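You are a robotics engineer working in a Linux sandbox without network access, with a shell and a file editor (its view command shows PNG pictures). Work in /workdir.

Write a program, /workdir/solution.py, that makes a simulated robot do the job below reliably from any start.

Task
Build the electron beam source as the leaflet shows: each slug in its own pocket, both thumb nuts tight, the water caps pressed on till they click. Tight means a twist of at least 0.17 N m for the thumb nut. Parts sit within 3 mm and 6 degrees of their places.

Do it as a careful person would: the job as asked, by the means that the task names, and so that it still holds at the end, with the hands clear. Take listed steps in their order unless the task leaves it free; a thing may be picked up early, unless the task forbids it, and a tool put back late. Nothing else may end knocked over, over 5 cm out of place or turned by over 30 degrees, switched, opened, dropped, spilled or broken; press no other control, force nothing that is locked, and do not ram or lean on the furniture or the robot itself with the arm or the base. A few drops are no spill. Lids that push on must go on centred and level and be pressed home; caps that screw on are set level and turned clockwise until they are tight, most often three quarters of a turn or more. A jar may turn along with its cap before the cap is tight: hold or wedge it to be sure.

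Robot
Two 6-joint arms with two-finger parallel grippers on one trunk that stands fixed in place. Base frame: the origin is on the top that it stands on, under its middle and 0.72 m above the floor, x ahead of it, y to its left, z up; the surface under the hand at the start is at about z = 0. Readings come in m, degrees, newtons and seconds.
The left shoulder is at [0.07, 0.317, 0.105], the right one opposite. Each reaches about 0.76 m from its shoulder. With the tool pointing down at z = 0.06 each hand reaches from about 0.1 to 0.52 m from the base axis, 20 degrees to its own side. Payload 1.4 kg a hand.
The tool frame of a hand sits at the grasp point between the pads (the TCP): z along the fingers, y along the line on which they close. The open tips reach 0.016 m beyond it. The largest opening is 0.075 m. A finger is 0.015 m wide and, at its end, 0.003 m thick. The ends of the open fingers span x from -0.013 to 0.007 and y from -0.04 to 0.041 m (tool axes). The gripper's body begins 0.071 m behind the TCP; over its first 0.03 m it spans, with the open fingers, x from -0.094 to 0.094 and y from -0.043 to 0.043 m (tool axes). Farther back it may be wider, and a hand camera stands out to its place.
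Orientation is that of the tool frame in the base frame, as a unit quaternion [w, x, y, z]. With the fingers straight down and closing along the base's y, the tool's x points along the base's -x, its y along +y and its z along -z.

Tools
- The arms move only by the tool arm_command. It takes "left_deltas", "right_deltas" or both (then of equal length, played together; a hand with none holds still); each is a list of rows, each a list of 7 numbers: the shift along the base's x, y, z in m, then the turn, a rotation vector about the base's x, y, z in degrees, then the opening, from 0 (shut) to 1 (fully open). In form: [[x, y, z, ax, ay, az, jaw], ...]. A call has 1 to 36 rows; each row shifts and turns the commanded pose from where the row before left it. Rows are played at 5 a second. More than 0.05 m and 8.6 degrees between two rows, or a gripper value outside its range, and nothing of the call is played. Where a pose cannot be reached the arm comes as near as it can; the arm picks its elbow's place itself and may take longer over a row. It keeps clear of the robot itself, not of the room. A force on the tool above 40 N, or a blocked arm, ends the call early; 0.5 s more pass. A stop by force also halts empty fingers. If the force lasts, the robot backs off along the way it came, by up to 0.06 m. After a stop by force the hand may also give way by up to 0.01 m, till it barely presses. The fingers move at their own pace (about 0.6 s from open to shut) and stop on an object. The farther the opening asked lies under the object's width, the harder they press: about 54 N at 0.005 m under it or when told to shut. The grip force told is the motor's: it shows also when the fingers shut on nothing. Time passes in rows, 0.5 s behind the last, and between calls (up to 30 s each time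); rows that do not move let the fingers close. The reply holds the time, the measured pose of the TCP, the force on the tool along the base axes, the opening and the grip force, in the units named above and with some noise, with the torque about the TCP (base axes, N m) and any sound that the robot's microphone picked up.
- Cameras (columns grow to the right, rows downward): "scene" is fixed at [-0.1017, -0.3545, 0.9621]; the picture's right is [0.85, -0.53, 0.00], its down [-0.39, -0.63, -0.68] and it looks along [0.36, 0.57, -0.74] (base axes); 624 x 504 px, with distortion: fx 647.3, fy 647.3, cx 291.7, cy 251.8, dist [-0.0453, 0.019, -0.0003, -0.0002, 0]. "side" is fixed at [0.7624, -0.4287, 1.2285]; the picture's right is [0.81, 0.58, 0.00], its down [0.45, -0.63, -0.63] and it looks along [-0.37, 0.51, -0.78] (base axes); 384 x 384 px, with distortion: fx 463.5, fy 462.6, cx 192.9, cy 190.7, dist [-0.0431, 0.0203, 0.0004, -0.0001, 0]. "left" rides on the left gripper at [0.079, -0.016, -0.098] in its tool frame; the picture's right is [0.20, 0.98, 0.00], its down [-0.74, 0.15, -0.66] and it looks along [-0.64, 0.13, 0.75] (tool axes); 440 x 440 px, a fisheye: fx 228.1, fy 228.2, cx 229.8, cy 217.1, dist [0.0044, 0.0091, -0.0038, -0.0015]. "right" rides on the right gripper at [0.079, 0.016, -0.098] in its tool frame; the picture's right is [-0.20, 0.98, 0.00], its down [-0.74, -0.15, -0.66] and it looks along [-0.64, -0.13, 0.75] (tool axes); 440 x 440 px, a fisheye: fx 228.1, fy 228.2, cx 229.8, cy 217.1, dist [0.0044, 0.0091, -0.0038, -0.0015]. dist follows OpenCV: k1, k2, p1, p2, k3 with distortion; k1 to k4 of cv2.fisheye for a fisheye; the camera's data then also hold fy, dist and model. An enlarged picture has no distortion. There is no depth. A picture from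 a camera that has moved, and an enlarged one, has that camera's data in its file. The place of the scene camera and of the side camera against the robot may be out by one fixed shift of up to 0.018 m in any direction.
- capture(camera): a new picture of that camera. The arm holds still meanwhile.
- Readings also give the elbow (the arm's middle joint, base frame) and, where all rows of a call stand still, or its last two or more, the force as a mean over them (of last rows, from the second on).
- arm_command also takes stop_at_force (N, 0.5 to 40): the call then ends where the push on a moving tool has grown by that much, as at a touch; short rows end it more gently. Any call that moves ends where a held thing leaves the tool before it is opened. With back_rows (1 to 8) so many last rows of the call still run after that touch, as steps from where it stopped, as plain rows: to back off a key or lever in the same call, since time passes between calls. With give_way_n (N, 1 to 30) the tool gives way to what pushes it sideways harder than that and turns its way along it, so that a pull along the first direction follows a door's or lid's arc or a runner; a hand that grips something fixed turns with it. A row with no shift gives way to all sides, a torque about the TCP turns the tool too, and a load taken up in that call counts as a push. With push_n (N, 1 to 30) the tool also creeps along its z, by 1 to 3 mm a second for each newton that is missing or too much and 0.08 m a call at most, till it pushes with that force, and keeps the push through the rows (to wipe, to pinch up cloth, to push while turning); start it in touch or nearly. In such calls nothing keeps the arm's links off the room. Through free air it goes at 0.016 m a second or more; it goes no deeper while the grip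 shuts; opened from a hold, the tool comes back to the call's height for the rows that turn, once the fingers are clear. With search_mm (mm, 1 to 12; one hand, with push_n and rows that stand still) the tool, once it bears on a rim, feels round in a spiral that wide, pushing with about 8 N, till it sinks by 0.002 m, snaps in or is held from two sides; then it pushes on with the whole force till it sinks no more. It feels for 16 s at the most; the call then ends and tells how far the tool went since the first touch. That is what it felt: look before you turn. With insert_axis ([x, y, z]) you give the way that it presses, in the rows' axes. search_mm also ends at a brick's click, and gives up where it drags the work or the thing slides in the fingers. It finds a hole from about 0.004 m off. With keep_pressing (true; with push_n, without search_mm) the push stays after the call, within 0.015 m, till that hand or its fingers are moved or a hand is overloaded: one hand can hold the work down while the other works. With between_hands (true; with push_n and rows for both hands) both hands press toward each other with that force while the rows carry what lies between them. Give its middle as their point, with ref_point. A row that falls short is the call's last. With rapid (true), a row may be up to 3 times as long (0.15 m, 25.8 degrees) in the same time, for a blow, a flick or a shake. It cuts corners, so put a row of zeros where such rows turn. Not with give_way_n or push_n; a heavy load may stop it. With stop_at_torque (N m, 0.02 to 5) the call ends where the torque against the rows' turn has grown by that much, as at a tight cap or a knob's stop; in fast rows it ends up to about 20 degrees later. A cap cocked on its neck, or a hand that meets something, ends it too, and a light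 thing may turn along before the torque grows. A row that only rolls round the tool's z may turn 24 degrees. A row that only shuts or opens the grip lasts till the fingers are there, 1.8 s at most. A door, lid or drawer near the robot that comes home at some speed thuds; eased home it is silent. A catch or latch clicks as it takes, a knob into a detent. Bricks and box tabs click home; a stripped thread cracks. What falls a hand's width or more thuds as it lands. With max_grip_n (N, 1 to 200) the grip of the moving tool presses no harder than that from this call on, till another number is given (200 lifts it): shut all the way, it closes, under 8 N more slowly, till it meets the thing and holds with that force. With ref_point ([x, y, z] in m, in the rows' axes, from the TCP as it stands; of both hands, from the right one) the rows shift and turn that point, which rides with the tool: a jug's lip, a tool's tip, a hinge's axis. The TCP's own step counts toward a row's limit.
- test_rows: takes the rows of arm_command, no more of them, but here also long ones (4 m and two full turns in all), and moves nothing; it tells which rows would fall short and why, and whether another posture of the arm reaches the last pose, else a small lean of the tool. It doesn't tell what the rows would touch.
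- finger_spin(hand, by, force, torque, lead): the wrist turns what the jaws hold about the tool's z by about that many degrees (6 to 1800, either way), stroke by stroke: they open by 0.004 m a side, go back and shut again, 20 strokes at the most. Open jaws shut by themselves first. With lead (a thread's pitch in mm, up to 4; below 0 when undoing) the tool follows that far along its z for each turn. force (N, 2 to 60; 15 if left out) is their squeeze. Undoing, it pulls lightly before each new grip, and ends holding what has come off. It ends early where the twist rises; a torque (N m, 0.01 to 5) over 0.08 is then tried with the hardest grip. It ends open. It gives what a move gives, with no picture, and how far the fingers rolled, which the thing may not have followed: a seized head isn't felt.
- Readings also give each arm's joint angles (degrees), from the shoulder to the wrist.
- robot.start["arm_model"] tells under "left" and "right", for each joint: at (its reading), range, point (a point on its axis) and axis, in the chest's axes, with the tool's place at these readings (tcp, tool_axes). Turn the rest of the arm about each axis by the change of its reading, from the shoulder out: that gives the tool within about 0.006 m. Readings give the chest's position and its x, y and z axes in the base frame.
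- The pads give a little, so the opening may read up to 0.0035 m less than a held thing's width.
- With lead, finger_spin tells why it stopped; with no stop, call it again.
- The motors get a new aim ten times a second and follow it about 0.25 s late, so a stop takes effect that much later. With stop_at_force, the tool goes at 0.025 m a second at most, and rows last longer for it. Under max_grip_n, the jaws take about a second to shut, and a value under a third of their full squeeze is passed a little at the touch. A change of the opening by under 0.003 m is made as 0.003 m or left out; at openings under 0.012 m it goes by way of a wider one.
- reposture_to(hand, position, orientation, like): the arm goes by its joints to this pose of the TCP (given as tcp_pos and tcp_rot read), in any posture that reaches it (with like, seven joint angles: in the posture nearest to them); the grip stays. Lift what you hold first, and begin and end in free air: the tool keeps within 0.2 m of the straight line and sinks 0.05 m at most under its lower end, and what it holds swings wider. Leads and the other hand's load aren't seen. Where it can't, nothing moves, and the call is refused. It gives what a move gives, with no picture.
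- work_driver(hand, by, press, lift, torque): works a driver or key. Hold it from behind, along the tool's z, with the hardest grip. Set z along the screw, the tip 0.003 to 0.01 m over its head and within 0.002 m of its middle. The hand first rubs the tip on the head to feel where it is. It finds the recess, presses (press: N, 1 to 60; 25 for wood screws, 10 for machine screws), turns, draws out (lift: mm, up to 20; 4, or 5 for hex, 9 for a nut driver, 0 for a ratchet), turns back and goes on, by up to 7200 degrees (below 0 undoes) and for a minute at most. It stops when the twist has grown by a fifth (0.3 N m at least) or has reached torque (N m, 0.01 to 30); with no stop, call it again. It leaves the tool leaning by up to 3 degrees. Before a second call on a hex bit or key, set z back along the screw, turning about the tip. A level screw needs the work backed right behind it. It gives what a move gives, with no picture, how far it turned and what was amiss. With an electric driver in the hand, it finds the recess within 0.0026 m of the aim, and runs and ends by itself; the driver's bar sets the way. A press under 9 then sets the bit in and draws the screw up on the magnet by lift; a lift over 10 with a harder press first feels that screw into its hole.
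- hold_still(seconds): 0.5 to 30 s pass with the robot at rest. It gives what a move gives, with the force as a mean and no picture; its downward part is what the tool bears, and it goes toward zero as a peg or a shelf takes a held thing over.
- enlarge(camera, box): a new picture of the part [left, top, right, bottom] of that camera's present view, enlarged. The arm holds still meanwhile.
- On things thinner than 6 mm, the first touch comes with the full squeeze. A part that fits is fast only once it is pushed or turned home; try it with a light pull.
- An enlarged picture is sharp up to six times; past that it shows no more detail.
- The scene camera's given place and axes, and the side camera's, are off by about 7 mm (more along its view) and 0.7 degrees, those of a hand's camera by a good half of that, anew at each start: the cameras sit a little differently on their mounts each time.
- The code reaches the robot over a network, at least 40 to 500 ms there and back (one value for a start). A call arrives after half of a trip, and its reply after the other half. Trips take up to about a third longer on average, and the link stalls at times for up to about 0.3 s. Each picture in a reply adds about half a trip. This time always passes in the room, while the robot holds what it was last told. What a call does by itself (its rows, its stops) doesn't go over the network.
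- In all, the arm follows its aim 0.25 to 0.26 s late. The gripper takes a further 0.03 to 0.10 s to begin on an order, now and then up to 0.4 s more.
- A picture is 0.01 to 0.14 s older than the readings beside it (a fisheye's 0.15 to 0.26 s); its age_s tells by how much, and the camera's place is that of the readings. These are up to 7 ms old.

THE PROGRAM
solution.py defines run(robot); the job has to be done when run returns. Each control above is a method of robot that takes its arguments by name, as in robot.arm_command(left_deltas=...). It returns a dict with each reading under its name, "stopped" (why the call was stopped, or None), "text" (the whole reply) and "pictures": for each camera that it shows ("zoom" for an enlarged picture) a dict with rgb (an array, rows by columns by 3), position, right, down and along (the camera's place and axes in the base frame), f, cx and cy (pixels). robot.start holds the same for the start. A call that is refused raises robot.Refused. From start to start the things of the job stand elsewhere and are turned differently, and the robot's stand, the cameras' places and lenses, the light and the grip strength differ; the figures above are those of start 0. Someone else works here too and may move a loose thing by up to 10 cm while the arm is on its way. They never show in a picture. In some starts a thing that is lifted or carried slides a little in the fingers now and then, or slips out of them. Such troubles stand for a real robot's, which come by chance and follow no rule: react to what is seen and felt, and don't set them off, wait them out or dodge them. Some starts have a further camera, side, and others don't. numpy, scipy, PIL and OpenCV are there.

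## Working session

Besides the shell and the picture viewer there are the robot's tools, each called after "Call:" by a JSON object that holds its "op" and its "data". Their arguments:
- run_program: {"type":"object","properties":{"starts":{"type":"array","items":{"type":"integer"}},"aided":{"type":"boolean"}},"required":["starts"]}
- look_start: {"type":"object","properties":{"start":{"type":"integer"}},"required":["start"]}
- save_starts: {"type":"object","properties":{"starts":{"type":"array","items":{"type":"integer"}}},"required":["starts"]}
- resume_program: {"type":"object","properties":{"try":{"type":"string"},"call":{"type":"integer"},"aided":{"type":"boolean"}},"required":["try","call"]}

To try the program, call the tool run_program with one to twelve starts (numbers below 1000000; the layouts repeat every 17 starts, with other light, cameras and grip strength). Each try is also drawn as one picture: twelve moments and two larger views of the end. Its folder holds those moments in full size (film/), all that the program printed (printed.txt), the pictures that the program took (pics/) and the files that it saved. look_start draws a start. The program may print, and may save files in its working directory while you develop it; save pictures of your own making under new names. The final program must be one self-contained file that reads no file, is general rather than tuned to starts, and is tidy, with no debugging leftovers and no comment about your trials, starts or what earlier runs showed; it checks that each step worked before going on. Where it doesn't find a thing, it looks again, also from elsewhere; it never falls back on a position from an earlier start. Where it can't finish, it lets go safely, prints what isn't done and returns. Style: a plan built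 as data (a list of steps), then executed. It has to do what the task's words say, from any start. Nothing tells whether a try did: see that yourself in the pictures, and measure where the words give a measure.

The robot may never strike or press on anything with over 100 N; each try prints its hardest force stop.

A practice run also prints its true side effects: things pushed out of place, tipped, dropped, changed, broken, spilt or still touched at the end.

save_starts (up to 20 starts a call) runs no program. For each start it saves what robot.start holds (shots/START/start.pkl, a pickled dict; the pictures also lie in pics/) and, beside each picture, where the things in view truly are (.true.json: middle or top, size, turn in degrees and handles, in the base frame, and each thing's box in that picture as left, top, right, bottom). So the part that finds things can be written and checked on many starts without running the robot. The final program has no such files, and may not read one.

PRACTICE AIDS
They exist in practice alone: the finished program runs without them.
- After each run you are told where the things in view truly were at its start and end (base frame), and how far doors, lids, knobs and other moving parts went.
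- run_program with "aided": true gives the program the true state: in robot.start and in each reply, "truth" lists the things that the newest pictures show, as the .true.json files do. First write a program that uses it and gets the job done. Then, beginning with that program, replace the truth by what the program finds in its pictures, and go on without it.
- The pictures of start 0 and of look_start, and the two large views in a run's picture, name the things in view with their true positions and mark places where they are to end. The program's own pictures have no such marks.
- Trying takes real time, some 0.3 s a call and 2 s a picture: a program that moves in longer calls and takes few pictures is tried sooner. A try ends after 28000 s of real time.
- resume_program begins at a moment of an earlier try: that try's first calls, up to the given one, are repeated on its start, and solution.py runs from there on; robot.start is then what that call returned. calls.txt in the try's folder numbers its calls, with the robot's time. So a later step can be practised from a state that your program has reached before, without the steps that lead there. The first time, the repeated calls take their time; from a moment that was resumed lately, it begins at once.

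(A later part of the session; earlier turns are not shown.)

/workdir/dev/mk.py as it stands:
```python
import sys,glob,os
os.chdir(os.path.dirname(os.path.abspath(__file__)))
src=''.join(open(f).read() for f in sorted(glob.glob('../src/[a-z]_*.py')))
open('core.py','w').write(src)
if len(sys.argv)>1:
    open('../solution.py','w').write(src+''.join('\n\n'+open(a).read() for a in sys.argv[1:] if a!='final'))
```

Call:
{"op": "run_program", "data": {"starts": [142,148,149,150,151,152,153,154,155,156,157,159]}}

```text
start 142: the program ran to its end; ended at 1656 s after 953 calls; force stops 1, the hardest at 48 N; side effects: none; picture: runs/044_start142/film.png
truly, at the start (base frame, m): crucible liner middle [0.064, 0.094, 0.009], turned 28.0 degrees; copper slug middle [0.351, 0.115, 0.012], turned 36.0 degrees; crucible liner middle [0.195, 0.257, 0.009], turned 2.0 degrees; alumina slug middle [0.22, 0.351, 0.012], turned 81.0 degrees; crucible liner middle [0.457, 0.016, 0.009], turned 98.0 degrees; nitride slug middle [0.347, 0.182, 0.012], turned 131.0 degrees; crucible liner middle [0.265, 0.102, 0.009], turned -74.0 degrees; chromia slug middle [0.284, 0.207, 0.012], turned -51.0 degrees; divider cross middle [0.475, 0.275, 0.026], turned 135.0 degrees; pole piece middle [0.405, -0.205, 0.038], turned -90.0 degrees; pole piece middle [0.405, -0.275, 0.038], turned 90.0 degrees; ceramic insulator middle [0.203, 0.126, 0.009], turned 90.0 degrees; ceramic insulator middle [0.502, -0.275, 0.009], turned 133.0 degrees; emitter block middle [0.257, -0.375, 0.007], turned -102.0 degrees; thumb nut middle [0.393, -0.351, 0.007], turned 142.0 degrees; thumb nut middle [0.14, -0.233, 0.007], turned 132.0 degrees
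truly, at the end (base frame, m): crucible liner middle [0.334, -0.051, 0.052], turned -64.0 degrees; copper slug middle [0.286, 0.0, 0.059], turned 92.0 degrees; crucible liner middle [0.284, 0.0, 0.052], turned -84.0 degrees; alumina slug middle [0.284, -0.05, 0.059], turned 104.0 degrees; crucible liner middle [0.284, -0.05, 0.051], turned 67.0 degrees; nitride slug middle [0.334, -0.049, 0.059], turned 114.0 degrees; crucible liner middle [0.335, 0.0, 0.051], turned 22.0 degrees; chromia slug middle [0.334, 0.0, 0.058], turned 30.0 degrees; divider cross middle [0.31, -0.025, 0.068], turned 90.0 degrees; pole piece middle [0.31, 0.06, 0.045], turned -90.0 degrees; pole piece middle [0.31, -0.11, 0.045], turned -90.0 degrees; ceramic insulator middle [0.202, 0.001, 0.021], turned 103.0 degrees; ceramic insulator middle [0.202, -0.051, 0.021], turned -45.0 degrees; emitter block middle [0.202, -0.026, 0.037], turned 90.0 degrees; thumb nut middle [0.202, 0.001, 0.051], turned -171.0 degrees; thumb nut middle [0.202, -0.051, 0.051], turned 176.0 degrees
missing {} leaflet [231.    1.1   0.    0.    0.   -0.4]
Trouble: the liner is not where it was
Trouble: the nut has been moved
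Trouble: the blue cap is not where it was
Trouble: the blue cap does not click
all done
cpu 89 calls 953

start 148: the program ran to its end; ended at 1674 s after 906 calls; force stops 0; side effects: none; picture: runs/044_start148/film.png
truly, at the start (base frame, m): crucible liner middle [0.142, 0.105, 0.009], turned -169.0 degrees; copper slug middle [0.535, 0.235, 0.012], turned 72.0 degrees; crucible liner middle [0.261, 0.122, 0.009], turned -126.0 degrees; alumina slug middle [0.282, 0.24, 0.012], turned 97.0 degrees; crucible liner middle [0.163, -0.031, 0.009], turned 2.0 degrees; nitride slug middle [0.224, 0.331, 0.012], turned 80.0 degrees; crucible liner middle [0.228, 0.227, 0.009], turned -21.0 degrees; chromia slug middle [0.236, 0.041, 0.012], turned -103.0 degrees; divider cross middle [0.421, 0.159, 0.026], turned -86.0 degrees; pole piece middle [0.455, -0.255, 0.038], turned -90.0 degrees; pole piece middle [0.455, -0.325, 0.038], turned 90.0 degrees; ceramic insulator middle [0.232, -0.2, 0.009], turned 58.0 degrees; ceramic insulator middle [0.181, -0.393, 0.009], turned -7.0 degrees; emitter block middle [0.127, -0.477, 0.007], turned 159.0 degrees; thumb nut middle [0.178, -0.147, 0.007], turned 178.0 degrees; thumb nut middle [0.363, -0.47, 0.007], turned -121.0 degrees
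truly, at the end (base frame, m): crucible liner middle [0.385, -0.099, 0.052], turned 169.0 degrees; copper slug middle [0.335, -0.049, 0.059], turned 35.0 degrees; crucible liner middle [0.335, -0.1, 0.051], turned -157.0 degrees; alumina slug middle [0.335, -0.1, 0.059], turned 147.0 degrees; crucible liner middle [0.384, -0.05, 0.052], turned -134.0 degrees; nitride slug middle [0.386, -0.1, 0.059], turned -25.0 degrees; crucible liner middle [0.336, -0.05, 0.052], turned 172.0 degrees; chromia slug middle [0.384, -0.049, 0.059], turned -130.0 degrees; divider cross middle [0.359, -0.074, 0.068], turned -90.0 degrees; pole piece middle [0.36, 0.01, 0.045], turned -90.0 degrees; pole piece middle [0.36, -0.16, 0.045], turned -90.0 degrees; ceramic insulator middle [0.252, -0.049, 0.021], turned 69.0 degrees; ceramic insulator middle [0.252, -0.102, 0.021], turned -176.0 degrees; emitter block middle [0.252, -0.075, 0.037], turned -90.0 degrees; thumb nut middle [0.252, -0.101, 0.051], turned 179.0 degrees; thumb nut middle [0.252, -0.049, 0.051], turned -46.0 degrees
missing {} leaflet [218.3  45.8   0.    0.    0.    7.5]
Trouble: the blue cap does not click
all done
cpu 69 calls 906

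start 149: the program ran to its end; ended at 1523 s after 1002 calls; force stops 0; side effects: none; picture: runs/044_start149/film.png
truly, at the start (base frame, m): crucible liner middle [0.132, -0.22, 0.009], turned -68.0 degrees; copper slug middle [0.141, 0.222, 0.012], turned 171.0 degrees; crucible liner middle [0.306, 0.291, 0.009], turned -124.0 degrees; alumina slug middle [0.124, 0.07, 0.012], turned -77.0 degrees; crucible liner middle [0.258, 0.083, 0.009], turned -154.0 degrees; nitride slug middle [0.094, 0.146, 0.012], turned 88.0 degrees; crucible liner middle [0.46, 0.207, 0.009], turned 161.0 degrees; chromia slug middle [0.237, 0.217, 0.012], turned 20.0 degrees; divider cross middle [0.405, 0.075, 0.026], turned -119.0 degrees; pole piece middle [0.405, -0.255, 0.038], turned -90.0 degrees; pole piece middle [0.405, -0.325, 0.038], turned 90.0 degrees; ceramic insulator middle [0.506, -0.373, 0.009], turned -39.0 degrees; ceramic insulator middle [0.333, -0.244, 0.009], turned -175.0 degrees; emitter block middle [0.29, -0.403, 0.007], turned 163.0 degrees; thumb nut middle [0.228, -0.217, 0.007], turned 100.0 degrees; thumb nut middle [0.441, -0.19, 0.007], turned -134.0 degrees
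truly, at the end (base frame, m): crucible liner middle [0.285, -0.05, 0.051], turned 81.0 degrees; copper slug middle [0.285, -0.051, 0.058], turned -152.0 degrees; crucible liner middle [0.334, -0.05, 0.052], turned 74.0 degrees; alumina slug middle [0.284, -0.099, 0.059], turned 106.0 degrees; crucible liner middle [0.335, -0.101, 0.051], turned 176.0 degrees; nitride slug middle [0.334, -0.102, 0.059], turned 19.0 degrees; crucible liner middle [0.286, -0.1, 0.052], turned 117.0 degrees; chromia slug middle [0.335, -0.049, 0.059], turned -27.0 degrees; divider cross middle [0.31, -0.075, 0.068], turned -180.0 degrees; pole piece middle [0.31, 0.01, 0.045], turned -90.0 degrees; pole piece middle [0.31, -0.16, 0.045], turned -90.0 degrees; ceramic insulator middle [0.202, -0.101, 0.021], turned 23.0 degrees; ceramic insulator middle [0.202, -0.049, 0.021], turned -65.0 degrees; emitter block middle [0.203, -0.075, 0.037], turned -90.0 degrees; thumb nut middle [0.202, -0.049, 0.051], turned -157.0 degrees; thumb nut middle [0.202, -0.101, 0.051], turned -110.0 degrees
missing {} leaflet [233.9  -8.5   0.    0.    0.    2.9]
Trouble: the right arm did not get there: row 2 (row 2: the arm would meet the robot's body; short by 0.004 m and 0.0 degrees)
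Trouble: the green slug is not where it was
Trouble: the right arm did not get there: stopped in row 5 (right hand): the held thing left the tool; the commanded pose is now the measured one
LOST nut [ 146.6 -114.4   48.6]
all done
cpu 109 calls 1002

start 150: the program ran to its end; ended at 1620 s after 1032 calls; force stops 0; side effects: none; picture: runs/044_start150/film.png
truly, at the start (base frame, m): crucible liner middle [0.575, 0.561, 0.009], turned 6.0 degrees; copper slug middle [0.331, 0.72, 0.012], turned 158.0 degrees; crucible liner middle [0.399, 0.598, 0.009], turned 153.0 degrees; alumina slug middle [0.562, 0.626, 0.012], turned 161.0 degrees; crucible liner middle [0.203, 0.677, 0.009], turned -175.0 degrees; nitride slug middle [0.276, 0.621, 0.012], turned 151.0 degrees; crucible liner middle [0.196, 0.433, 0.009], turned 126.0 degrees; chromia slug middle [0.377, 0.685, 0.012], turned -46.0 degrees; divider cross middle [0.374, 0.477, 0.026], turned 22.0 degrees; pole piece middle [0.455, 0.145, 0.038], turned -90.0 degrees; pole piece middle [0.455, 0.075, 0.038], turned 90.0 degrees; ceramic insulator middle [0.128, 0.182, 0.009], turned 148.0 degrees; ceramic insulator middle [0.582, 0.027, 0.009], turned -163.0 degrees; emitter block middle [0.097, 0.061, 0.007], turned -109.0 degrees; thumb nut middle [0.327, 0.009, 0.007], turned -129.0 degrees; thumb nut middle [0.311, 0.169, 0.007], turned -103.0 degrees
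truly, at the end (base frame, m): crucible liner middle [0.335, 0.349, 0.052], turned 37.0 degrees; copper slug middle [0.334, 0.349, 0.059], turned 117.0 degrees; crucible liner middle [0.335, 0.301, 0.052], turned 4.0 degrees; alumina slug middle [0.334, 0.3, 0.059], turned 164.0 degrees; crucible liner middle [0.386, 0.35, 0.051], turned 66.0 degrees; nitride slug middle [0.385, 0.3, 0.059], turned 81.0 degrees; crucible liner middle [0.384, 0.3, 0.052], turned 75.0 degrees; chromia slug middle [0.384, 0.35, 0.058], turned -80.0 degrees; divider cross middle [0.36, 0.325, 0.068], turned 0.0 degrees; pole piece middle [0.36, 0.41, 0.045], turned -90.0 degrees; pole piece middle [0.36, 0.24, 0.045], turned -90.0 degrees; ceramic insulator middle [0.252, 0.351, 0.021], turned -76.0 degrees; ceramic insulator middle [0.252, 0.299, 0.021], turned -88.0 degrees; emitter block middle [0.252, 0.325, 0.037], turned -90.0 degrees; thumb nut middle [0.252, 0.351, 0.051], turned -65.0 degrees; thumb nut middle [0.252, 0.299, 0.051], turned -92.0 degrees
missing {} leaflet [193.8 -52.7   0.    0.    0.    0.3]
Trouble: the emitter stops at +11 mm from its seat
all done
cpu 114 calls 1032

start 151: the program ran to its end; ended at 1353 s after 901 calls; force stops 0; side effects: none; picture: runs/044_start151/film.png
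truly, at the start (base frame, m): crucible liner middle [0.509, 0.411, 0.009], turned 78.0 degrees; copper slug middle [0.058, 0.099, 0.012], turned 33.0 degrees; crucible liner middle [0.176, -0.05, 0.009], turned -87.0 degrees; alumina slug middle [0.381, 0.344, 0.012], turned -77.0 degrees; crucible liner middle [0.277, 0.341, 0.009], turned 109.0 degrees; nitride slug middle [0.133, 0.403, 0.012], turned -151.0 degrees; crucible liner middle [0.487, 0.114, 0.009], turned -107.0 degrees; chromia slug middle [0.439, 0.334, 0.012], turned 110.0 degrees; divider cross middle [0.352, 0.176, 0.026], turned -55.0 degrees; pole piece middle [0.455, -0.155, 0.038], turned -90.0 degrees; pole piece middle [0.455, -0.225, 0.038], turned 90.0 degrees; ceramic insulator middle [0.506, -0.298, 0.009], turned 122.0 degrees; ceramic insulator middle [0.183, -0.225, 0.009], turned -136.0 degrees; emitter block middle [0.372, -0.363, 0.007], turned 177.0 degrees; thumb nut middle [0.349, -0.3, 0.007], turned -64.0 degrees; thumb nut middle [0.142, -0.308, 0.007], turned -13.0 degrees
truly, at the end (base frame, m): crucible liner middle [0.334, 0.051, 0.052], turned 48.0 degrees; copper slug middle [0.335, 0.05, 0.059], turned -70.0 degrees; crucible liner middle [0.385, -0.001, 0.052], turned -102.0 degrees; alumina slug middle [0.334, 0.001, 0.059], turned -140.0 degrees; crucible liner middle [0.384, 0.05, 0.052], turned 64.0 degrees; nitride slug middle [0.385, 0.001, 0.06], turned -80.0 degrees; crucible liner middle [0.335, 0.0, 0.051], turned -137.0 degrees; chromia slug middle [0.385, 0.05, 0.059], turned 80.0 degrees; divider cross middle [0.36, 0.025, 0.068], turned -90.0 degrees; pole piece middle [0.36, 0.11, 0.045], turned -90.0 degrees; pole piece middle [0.36, -0.06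, 0.045], turned -90.0 degrees; ceramic insulator middle [0.252, 0.051, 0.021], turned -176.0 degrees; ceramic insulator middle [0.252, -0.001, 0.021], turned -6.0 degrees; emitter block middle [0.252, 0.024, 0.037], turned -90.0 degrees; thumb nut middle [0.252, 0.051, 0.051], turned -111.0 degrees; thumb nut middle [0.252, -0.001, 0.051], turned -151.0 degrees
missing {} leaflet [193.7 101.8   0.    0.    0.   -3.5]
Trouble: the right arm did not get there: stopped in row 5 (right hand): the held thing left the tool; the commanded pose is now the measured one
LOST emitter [  23.5 -390.2   50.6]
Trouble: the right arm did not get there: row 3 (row 3: the arm would meet the robot's body; short by 0.006 m and 0.0 degrees)
all done
cpu 91 calls 901

start 152: the program ran to its end; ended at 1323 s after 888 calls; force stops 0; side effects: none; picture: runs/044_start152/film.png
truly, at the start (base frame, m): crucible liner middle [0.202, -0.073, 0.009], turned -67.0 degrees; copper slug middle [0.49, 0.38, 0.012], turned -113.0 degrees; crucible liner middle [0.241, 0.344, 0.009], turned 103.0 degrees; alumina slug middle [0.29, 0.288, 0.012], turned -123.0 degrees; crucible liner middle [0.139, 0.102, 0.009], turned 4.0 degrees; nitride slug middle [0.438, 0.262, 0.012], turned 74.0 degrees; crucible liner middle [0.148, 0.181, 0.009], turned 43.0 degrees; chromia slug middle [0.169, 0.369, 0.012], turned 49.0 degrees; divider cross middle [0.488, 0.156, 0.026], turned 65.0 degrees; pole piece middle [0.455, -0.155, 0.038], turned -90.0 degrees; pole piece middle [0.455, -0.225, 0.038], turned 90.0 degrees; ceramic insulator middle [0.355, -0.187, 0.009], turned 64.0 degrees; ceramic insulator middle [0.581, -0.274, 0.009], turned 72.0 degrees; emitter block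 middle [0.281, -0.203, 0.007], turned -132.0 degrees; thumb nut middle [0.479, -0.346, 0.007], turned 17.0 degrees; thumb nut middle [0.207, -0.234, 0.007], turned -118.0 degrees
truly, at the end (base frame, m): crucible liner middle [0.384, 0.0, 0.051], turned -66.0 degrees; copper slug middle [0.334, 0.051, 0.059], turned -172.0 degrees; crucible liner middle [0.335, 0.0, 0.051], turned 135.0 degrees; alumina slug middle [0.334, 0.001, 0.059], turned -63.0 degrees; crucible liner middle [0.385, 0.051, 0.052], turned -58.0 degrees; nitride slug middle [0.385, 0.001, 0.059], turned 35.0 degrees; crucible liner middle [0.334, 0.05, 0.052], turned 30.0 degrees; chromia slug middle [0.385, 0.052, 0.059], turned -177.0 degrees; divider cross middle [0.359, 0.025, 0.068], turned 0.0 degrees; pole piece middle [0.36, 0.11, 0.045], turned -90.0 degrees; pole piece middle [0.36, -0.06, 0.045], turned -90.0 degrees; ceramic insulator middle [0.252, 0.051, 0.021], turned -176.0 degrees; ceramic insulator middle [0.252, -0.001, 0.021], turned 134.0 degrees; emitter block middle [0.252, 0.025, 0.037], turned -90.0 degrees; thumb nut middle [0.252, 0.051, 0.051], turned 101.0 degrees; thumb nut middle [0.252, -0.001, 0.051], turned -5.0 degrees
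missing {} leaflet [224.4  -1.6   0.    0.    0.    0.3]
Trouble: the blue cap does not click
all done
cpu 86 calls 888

start 153: the program ran to its end; ended at 1639 s after 1004 calls; force stops 0; side effects: none; picture: runs/044_start153/film.png
truly, at the start (base frame, m): crucible liner middle [0.452, 0.61, 0.009], turned -100.0 degrees; copper slug middle [0.315, 0.649, 0.012], turned -141.0 degrees; crucible liner middle [0.199, 0.286, 0.009], turned 119.0 degrees; alumina slug middle [0.203, 0.439, 0.012], turned -143.0 degrees; crucible liner middle [0.066, 0.688, 0.009], turned 26.0 degrees; nitride slug middle [0.385, 0.663, 0.012], turned 68.0 degrees; crucible liner middle [0.318, 0.732, 0.009], turned -101.0 degrees; chromia slug middle [0.343, 0.458, 0.012], turned -47.0 degrees; divider cross middle [0.309, 0.556, 0.026], turned 11.0 degrees; pole piece middle [0.455, 0.145, 0.038], turned -90.0 degrees; pole piece middle [0.455, 0.075, 0.038], turned 90.0 degrees; ceramic insulator middle [0.305, -0.021, 0.009], turned -143.0 degrees; ceramic insulator middle [0.389, -0.108, 0.009], turned 91.0 degrees; emitter block middle [0.485, 0.235, 0.007], turned -86.0 degrees; thumb nut middle [0.507, -0.015, 0.007], turned 11.0 degrees; thumb nut middle [0.317, 0.106, 0.007], turned -125.0 degrees
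truly, at the end (base frame, m): crucible liner middle [0.385, 0.3, 0.052], turned -137.0 degrees; copper slug middle [0.335, 0.35, 0.059], turned 76.0 degrees; crucible liner middle [0.334, 0.35, 0.052], turned 100.0 degrees; alumina slug middle [0.335, 0.299, 0.059], turned 177.0 degrees; crucible liner middle [0.384, 0.35, 0.052], turned -101.0 degrees; nitride slug middle [0.383, 0.299, 0.059], turned 22.0 degrees; crucible liner middle [0.335, 0.3, 0.052], turned -163.0 degrees; chromia slug middle [0.384, 0.35, 0.059], turned -70.0 degrees; divider cross middle [0.359, 0.325, 0.068], turned 90.0 degrees; pole piece middle [0.36, 0.41, 0.045], turned -90.0 degrees; pole piece middle [0.36, 0.24, 0.045], turned -90.0 degrees; ceramic insulator middle [0.252, 0.351, 0.021], turned -51.0 degrees; ceramic insulator middle [0.252, 0.299, 0.021], turned -122.0 degrees; emitter block middle [0.252, 0.324, 0.037], turned 90.0 degrees; thumb nut middle [0.252, 0.351, 0.051], turned 45.0 degrees; thumb nut middle [0.252, 0.299, 0.051], turned 20.0 degrees
missing {} leaflet [203.9  92.5   0.    0.    0.    3. ]
Trouble: the hand cannot reach there
Trouble: the left arm did not get there: stopped in row 6 (left hand): the held thing left the tool; the commanded pose is now the measured one
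LOST nut [ -27.6 -221.4   51.7]
all done
cpu 161 calls 1004

start 154: the program ran to its end; ended at 1284 s after 875 calls; force stops 0; side effects: none; picture: runs/044_start154/film.png
truly, at the start (base frame, m): crucible liner middle [0.205, -0.057, 0.009], turned 11.0 degrees; copper slug middle [0.407, 0.22, 0.012], turned -86.0 degrees; crucible liner middle [0.486, 0.183, 0.009], turned -22.0 degrees; alumina slug middle [0.199, 0.092, 0.012], turned -80.0 degrees; crucible liner middle [0.269, 0.307, 0.009], turned 16.0 degrees; nitride slug middle [0.34, 0.169, 0.012], turned -175.0 degrees; crucible liner middle [0.265, 0.385, 0.009], turned 85.0 degrees; chromia slug middle [0.45, 0.364, 0.012], turned 158.0 degrees; divider cross middle [0.163, 0.187, 0.026], turned 0.0 degrees; pole piece middle [0.455, -0.155, 0.038], turned -90.0 degrees; pole piece middle [0.455, -0.225, 0.038], turned 90.0 degrees; ceramic insulator middle [0.511, -0.075, 0.009], turned 150.0 degrees; ceramic insulator middle [0.196, -0.16, 0.009], turned -77.0 degrees; emitter block middle [0.534, -0.334, 0.007], turned -166.0 degrees; thumb nut middle [0.274, -0.243, 0.007], turned -67.0 degrees; thumb nut middle [0.218, -0.108, 0.007], turned 94.0 degrees
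truly, at the end (base frame, m): crucible liner middle [0.335, 0.0, 0.051], turned 45.0 degrees; copper slug middle [0.334, 0.051, 0.059], turned -100.0 degrees; crucible liner middle [0.335, 0.051, 0.052], turned -127.0 degrees; alumina slug middle [0.335, 0.001, 0.059], turned -164.0 degrees; crucible liner middle [0.384, 0.051, 0.051], turned -91.0 degrees; nitride slug middle [0.386, -0.001, 0.059], turned 167.0 degrees; crucible liner middle [0.384, -0.001, 0.052], turned 116.0 degrees; chromia slug middle [0.384, 0.05, 0.059], turned -167.0 degrees; divider cross middle [0.361, 0.026, 0.068], turned 0.0 degrees; pole piece middle [0.36, 0.11, 0.045], turned -90.0 degrees; pole piece middle [0.36, -0.06, 0.045], turned -90.0 degrees; ceramic insulator middle [0.252, -0.001, 0.021], turned -175.0 degrees; ceramic insulator middle [0.252, 0.051, 0.021], turned 16.0 degrees; emitter block middle [0.252, 0.024, 0.037], turned -90.0 degrees; thumb nut middle [0.252, 0.051, 0.051], turned 41.0 degrees; thumb nut middle [0.252, -0.001, 0.051], turned 135.0 degrees
missing {} leaflet [225.8 -42.1   0.    0.    0.    3.3]
all done
cpu 79 calls 875

start 155: the program ran to its end; ended at 1440 s after 848 calls; force stops 0; side effects: none; picture: runs/044_start155/film.png
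truly, at the start (base frame, m): crucible liner middle [0.278, 0.155, 0.009], turned -179.0 degrees; copper slug middle [0.218, 0.085, 0.012], turned -168.0 degrees; crucible liner middle [0.435, 0.247, 0.009], turned -79.0 degrees; alumina slug middle [0.546, 0.275, 0.012], turned -146.0 degrees; crucible liner middle [0.499, -0.083, 0.009], turned -119.0 degrees; nitride slug middle [0.326, 0.28, 0.012], turned -132.0 degrees; crucible liner middle [0.204, 0.246, 0.009], turned -173.0 degrees; chromia slug middle [0.548, 0.21, 0.012], turned -132.0 degrees; divider cross middle [0.392, 0.104, 0.026], turned 137.0 degrees; pole piece middle [0.455, -0.255, 0.038], turned -90.0 degrees; pole piece middle [0.455, -0.325, 0.038], turned 90.0 degrees; ceramic insulator middle [0.543, -0.032, 0.009], turned -19.0 degrees; ceramic insulator middle [0.18, -0.023, 0.009], turned 37.0 degrees; emitter block middle [0.171, -0.223, 0.007], turned 96.0 degrees; thumb nut middle [0.227, -0.505, 0.007], turned -106.0 degrees; thumb nut middle [0.318, -0.455, 0.007], turned 51.0 degrees
truly, at the end (base frame, m): crucible liner middle [0.335, -0.1, 0.052], turned 149.0 degrees; copper slug middle [0.335, -0.051, 0.058], turned -157.0 degrees; crucible liner middle [0.385, -0.049, 0.052], turned -108.0 degrees; alumina slug middle [0.335, -0.099, 0.059], turned 153.0 degrees; crucible liner middle [0.385, -0.099, 0.052], turned -119.0 degrees; nitride slug middle [0.385, -0.099, 0.059], turned 133.0 degrees; crucible liner middle [0.335, -0.05, 0.051], turned 24.0 degrees; chromia slug middle [0.384, -0.05, 0.059], turned -164.0 degrees; divider cross middle [0.359, -0.075, 0.068], turned 90.0 degrees; pole piece middle [0.36, 0.01, 0.045], turned -90.0 degrees; pole piece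 middle [0.36, -0.16, 0.045], turned -90.0 degrees; ceramic insulator middle [0.252, -0.101, 0.021], turned 20.0 degrees; ceramic insulator middle [0.252, -0.049, 0.021], turned 61.0 degrees; emitter block middle [0.252, -0.074, 0.037], turned 91.0 degrees; thumb nut middle [0.252, -0.049, 0.051], turned -19.0 degrees; thumb nut middle [0.252, -0.101, 0.051], turned 122.0 degrees
missing {} leaflet [247.4   2.7   0.    0.    0.    1. ]
Trouble: the red cap does not click
all done
cpu 78 calls 848

start 156: the program ran to its end; ended at 1439 s after 954 calls; force stops 0; side effects: none; picture: runs/044_start156/film.png
truly, at the start (base frame, m): crucible liner middle [0.325, 0.111, 0.009], turned -2.0 degrees; copper slug middle [0.332, 0.258, 0.012], turned 68.0 degrees; crucible liner middle [0.169, 0.184, 0.009], turned 61.0 degrees; alumina slug middle [0.546, 0.176, 0.012], turned 9.0 degrees; crucible liner middle [0.154, 0.0, 0.009], turned -148.0 degrees; nitride slug middle [0.618, 0.186, 0.012], turned -17.0 degrees; crucible liner middle [0.437, 0.262, 0.009], turned -120.0 degrees; chromia slug middle [0.249, 0.073, 0.012], turned -127.0 degrees; divider cross middle [0.445, 0.135, 0.026], turned -82.0 degrees; pole piece middle [0.455, -0.255, 0.038], turned -90.0 degrees; pole piece middle [0.455, -0.325, 0.038], turned 90.0 degrees; ceramic insulator middle [0.413, -0.2, 0.009], turned -101.0 degrees; ceramic insulator middle [0.466, 0.045, 0.009], turned -126.0 degrees; emitter block middle [0.241, -0.339, 0.007], turned 116.0 degrees; thumb nut middle [0.267, -0.474, 0.007], turned 168.0 degrees; thumb nut middle [0.338, -0.325, 0.007], turned -40.0 degrees
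truly, at the end (base frame, m): crucible liner middle [0.384, -0.1, 0.052], turned -34.0 degrees; copper slug middle [0.334, -0.049, 0.06], turned 157.0 degrees; crucible liner middle [0.334, -0.05, 0.052], turned -76.0 degrees; alumina slug middle [0.333, -0.099, 0.059], turned -25.0 degrees; crucible liner middle [0.385, -0.049, 0.052], turned 106.0 degrees; nitride slug middle [0.385, -0.099, 0.059], turned -169.0 degrees; crucible liner middle [0.334, -0.099, 0.051], turned -178.0 degrees; chromia slug middle [0.384, -0.05, 0.06], turned -159.0 degrees; divider cross middle [0.36, -0.075, 0.068], turned -89.0 degrees; pole piece middle [0.36, 0.01, 0.045], turned -90.0 degrees; pole piece middle [0.36, -0.16, 0.045], turned -90.0 degrees; ceramic insulator middle [0.252, -0.049, 0.021], turned 37.0 degrees; ceramic insulator middle [0.252, -0.101, 0.021], turned -97.0 degrees; emitter block middle [0.252, -0.075, 0.037], turned -90.0 degrees; thumb nut middle [0.252, -0.101, 0.051], turned -121.0 degrees; thumb nut middle [0.252, -0.049, 0.051], turned 10.0 degrees
missing {} leaflet [194.7   6.2   0.    0.    0.   -2.8]
Trouble: the left arm did not get there: stopped in row 5 (left hand): the held thing left the tool; the commanded pose is now the measured one
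LOST orange slug [ 20.9 261.1  72.9]
Trouble: the left arm did not get there: stopped in row 24 (left hand): the held thing left the tool; the commanded pose is now the measured one
LOST orange slug [-181.   150.1   61.2]
all done
cpu 133 calls 954

start 157: the program ran to its end; ended at 1375 s after 896 calls; force stops 0; side effects: none; picture: runs/044_start157/film.png
truly, at the start (base frame, m): crucible liner middle [0.201, 0.467, 0.009], turned -22.0 degrees; copper slug middle [0.233, 0.528, 0.012], turned -2.0 degrees; crucible liner middle [0.255, 0.395, 0.009], turned 132.0 degrees; alumina slug middle [0.512, 0.626, 0.012], turned -23.0 degrees; crucible liner middle [0.482, 0.245, 0.009], turned -45.0 degrees; nitride slug middle [0.184, 0.257, 0.012], turned 107.0 degrees; crucible liner middle [0.118, 0.539, 0.009], turned 147.0 degrees; chromia slug middle [0.392, 0.633, 0.012], turned -115.0 degrees; divider cross middle [0.378, 0.495, 0.026], turned -120.0 degrees; pole piece middle [0.455, 0.045, 0.038], turned -90.0 degrees; pole piece middle [0.455, -0.025, 0.038], turned 90.0 degrees; ceramic insulator middle [0.172, 0.202, 0.009], turned -177.0 degrees; ceramic insulator middle [0.246, 0.104, 0.009], turned -41.0 degrees; emitter block middle [0.241, -0.051, 0.007], turned 0.0 degrees; thumb nut middle [0.305, -0.122, 0.007], turned 69.0 degrees; thumb nut middle [0.16, 0.098, 0.007], turned -168.0 degrees
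truly, at the end (base frame, m): crucible liner middle [0.384, 0.2, 0.052], turned -78.0 degrees; copper slug middle [0.334, 0.25, 0.059], turned -64.0 degrees; crucible liner middle [0.334, 0.2, 0.051], turned 88.0 degrees; alumina slug middle [0.336, 0.2, 0.059], turned 140.0 degrees; crucible liner middle [0.334, 0.25, 0.052], turned -55.0 degrees; nitride slug middle [0.383, 0.2, 0.059], turned 74.0 degrees; crucible liner middle [0.385, 0.25, 0.052], turned 59.0 degrees; chromia slug middle [0.384, 0.251, 0.059], turned -137.0 degrees; divider cross middle [0.359, 0.226, 0.068], turned -90.0 degrees; pole piece middle [0.36, 0.31, 0.045], turned -90.0 degrees; pole piece middle [0.36, 0.14, 0.045], turned -90.0 degrees; ceramic insulator middle [0.252, 0.199, 0.021], turned 104.0 degrees; ceramic insulator middle [0.252, 0.251, 0.021], turned -71.0 degrees; emitter block middle [0.252, 0.225, 0.037], turned -90.0 degrees; thumb nut middle [0.252, 0.199, 0.051], turned -1.0 degrees; thumb nut middle [0.252, 0.251, 0.051], turned -116.0 degrees
missing {} leaflet [220.3 -27.    0.    0.    0.   -3.4]
Trouble: the cross is not where it was
Trouble: the right arm did not get there: stopped in row 5 (right hand): the held thing left the tool; the commanded pose is now the measured one
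LOST pole piece [ 110.6 -245.9   60.7]
Trouble: the left arm did not get there: stopped in row 26 (left hand): the held thing left the tool; the commanded pose is now the measured one
LOST pole piece [-54.2 321.9  58.7]
Trouble: the right arm did not get there: stopped in row 4 (right hand): the held thing left the tool; the commanded pose is now the measured one
LOST red cap [ -93.2 -257.1   40.7]
all done
cpu 95 calls 896

start 159: the program ran to its end; ended at 1409 s after 918 calls; force stops 0; side effects: none; picture: runs/044_start159/film.png
truly, at the start (base frame, m): crucible liner middle [0.064, 0.094, 0.009], turned 28.0 degrees; copper slug middle [0.351, 0.115, 0.012], turned 36.0 degrees; crucible liner middle [0.195, 0.257, 0.009], turned 2.0 degrees; alumina slug middle [0.22, 0.351, 0.012], turned 81.0 degrees; crucible liner middle [0.457, 0.016, 0.009], turned 98.0 degrees; nitride slug middle [0.347, 0.182, 0.012], turned 131.0 degrees; crucible liner middle [0.265, 0.102, 0.009], turned -74.0 degrees; chromia slug middle [0.284, 0.207, 0.012], turned -51.0 degrees; divider cross middle [0.475, 0.275, 0.026], turned 135.0 degrees; pole piece middle [0.405, -0.205, 0.038], turned -90.0 degrees; pole piece middle [0.405, -0.275, 0.038], turned 90.0 degrees; ceramic insulator middle [0.203, 0.126, 0.009], turned 90.0 degrees; ceramic insulator middle [0.502, -0.275, 0.009], turned 133.0 degrees; emitter block middle [0.257, -0.375, 0.007], turned -102.0 degrees; thumb nut middle [0.393, -0.351, 0.007], turned 142.0 degrees; thumb nut middle [0.14, -0.233, 0.007], turned 132.0 degrees
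truly, at the end (base frame, m): crucible liner middle [0.334, -0.05, 0.052], turned -63.0 degrees; copper slug middle [0.285, 0.001, 0.059], turned 84.0 degrees; crucible liner middle [0.285, 0.0, 0.052], turned -70.0 degrees; alumina slug middle [0.284, -0.05, 0.059], turned 106.0 degrees; crucible liner middle [0.284, -0.05, 0.052], turned 72.0 degrees; nitride slug middle [0.333, -0.049, 0.059], turned 107.0 degrees; crucible liner middle [0.335, 0.001, 0.051], turned 24.0 degrees; chromia slug middle [0.335, 0.001, 0.058], turned 27.0 degrees; divider cross middle [0.31, -0.024, 0.068], turned 90.0 degrees; pole piece middle [0.31, 0.06, 0.045], turned -90.0 degrees; pole piece middle [0.31, -0.11, 0.045], turned -90.0 degrees; ceramic insulator middle [0.202, 0.001, 0.021], turned -45.0 degrees; ceramic insulator middle [0.202, -0.051, 0.021], turned -133.0 degrees; emitter block middle [0.202, -0.025, 0.037], turned 90.0 degrees; thumb nut middle [0.202, 0.001, 0.051], turned -156.0 degrees; thumb nut middle [0.202, -0.051, 0.051], turned -109.0 degrees
missing {} leaflet [229.2  -3.8   0.    0.    0.   -0.4]
Trouble: the blue cap does not click
all done
cpu 80 calls 918
```

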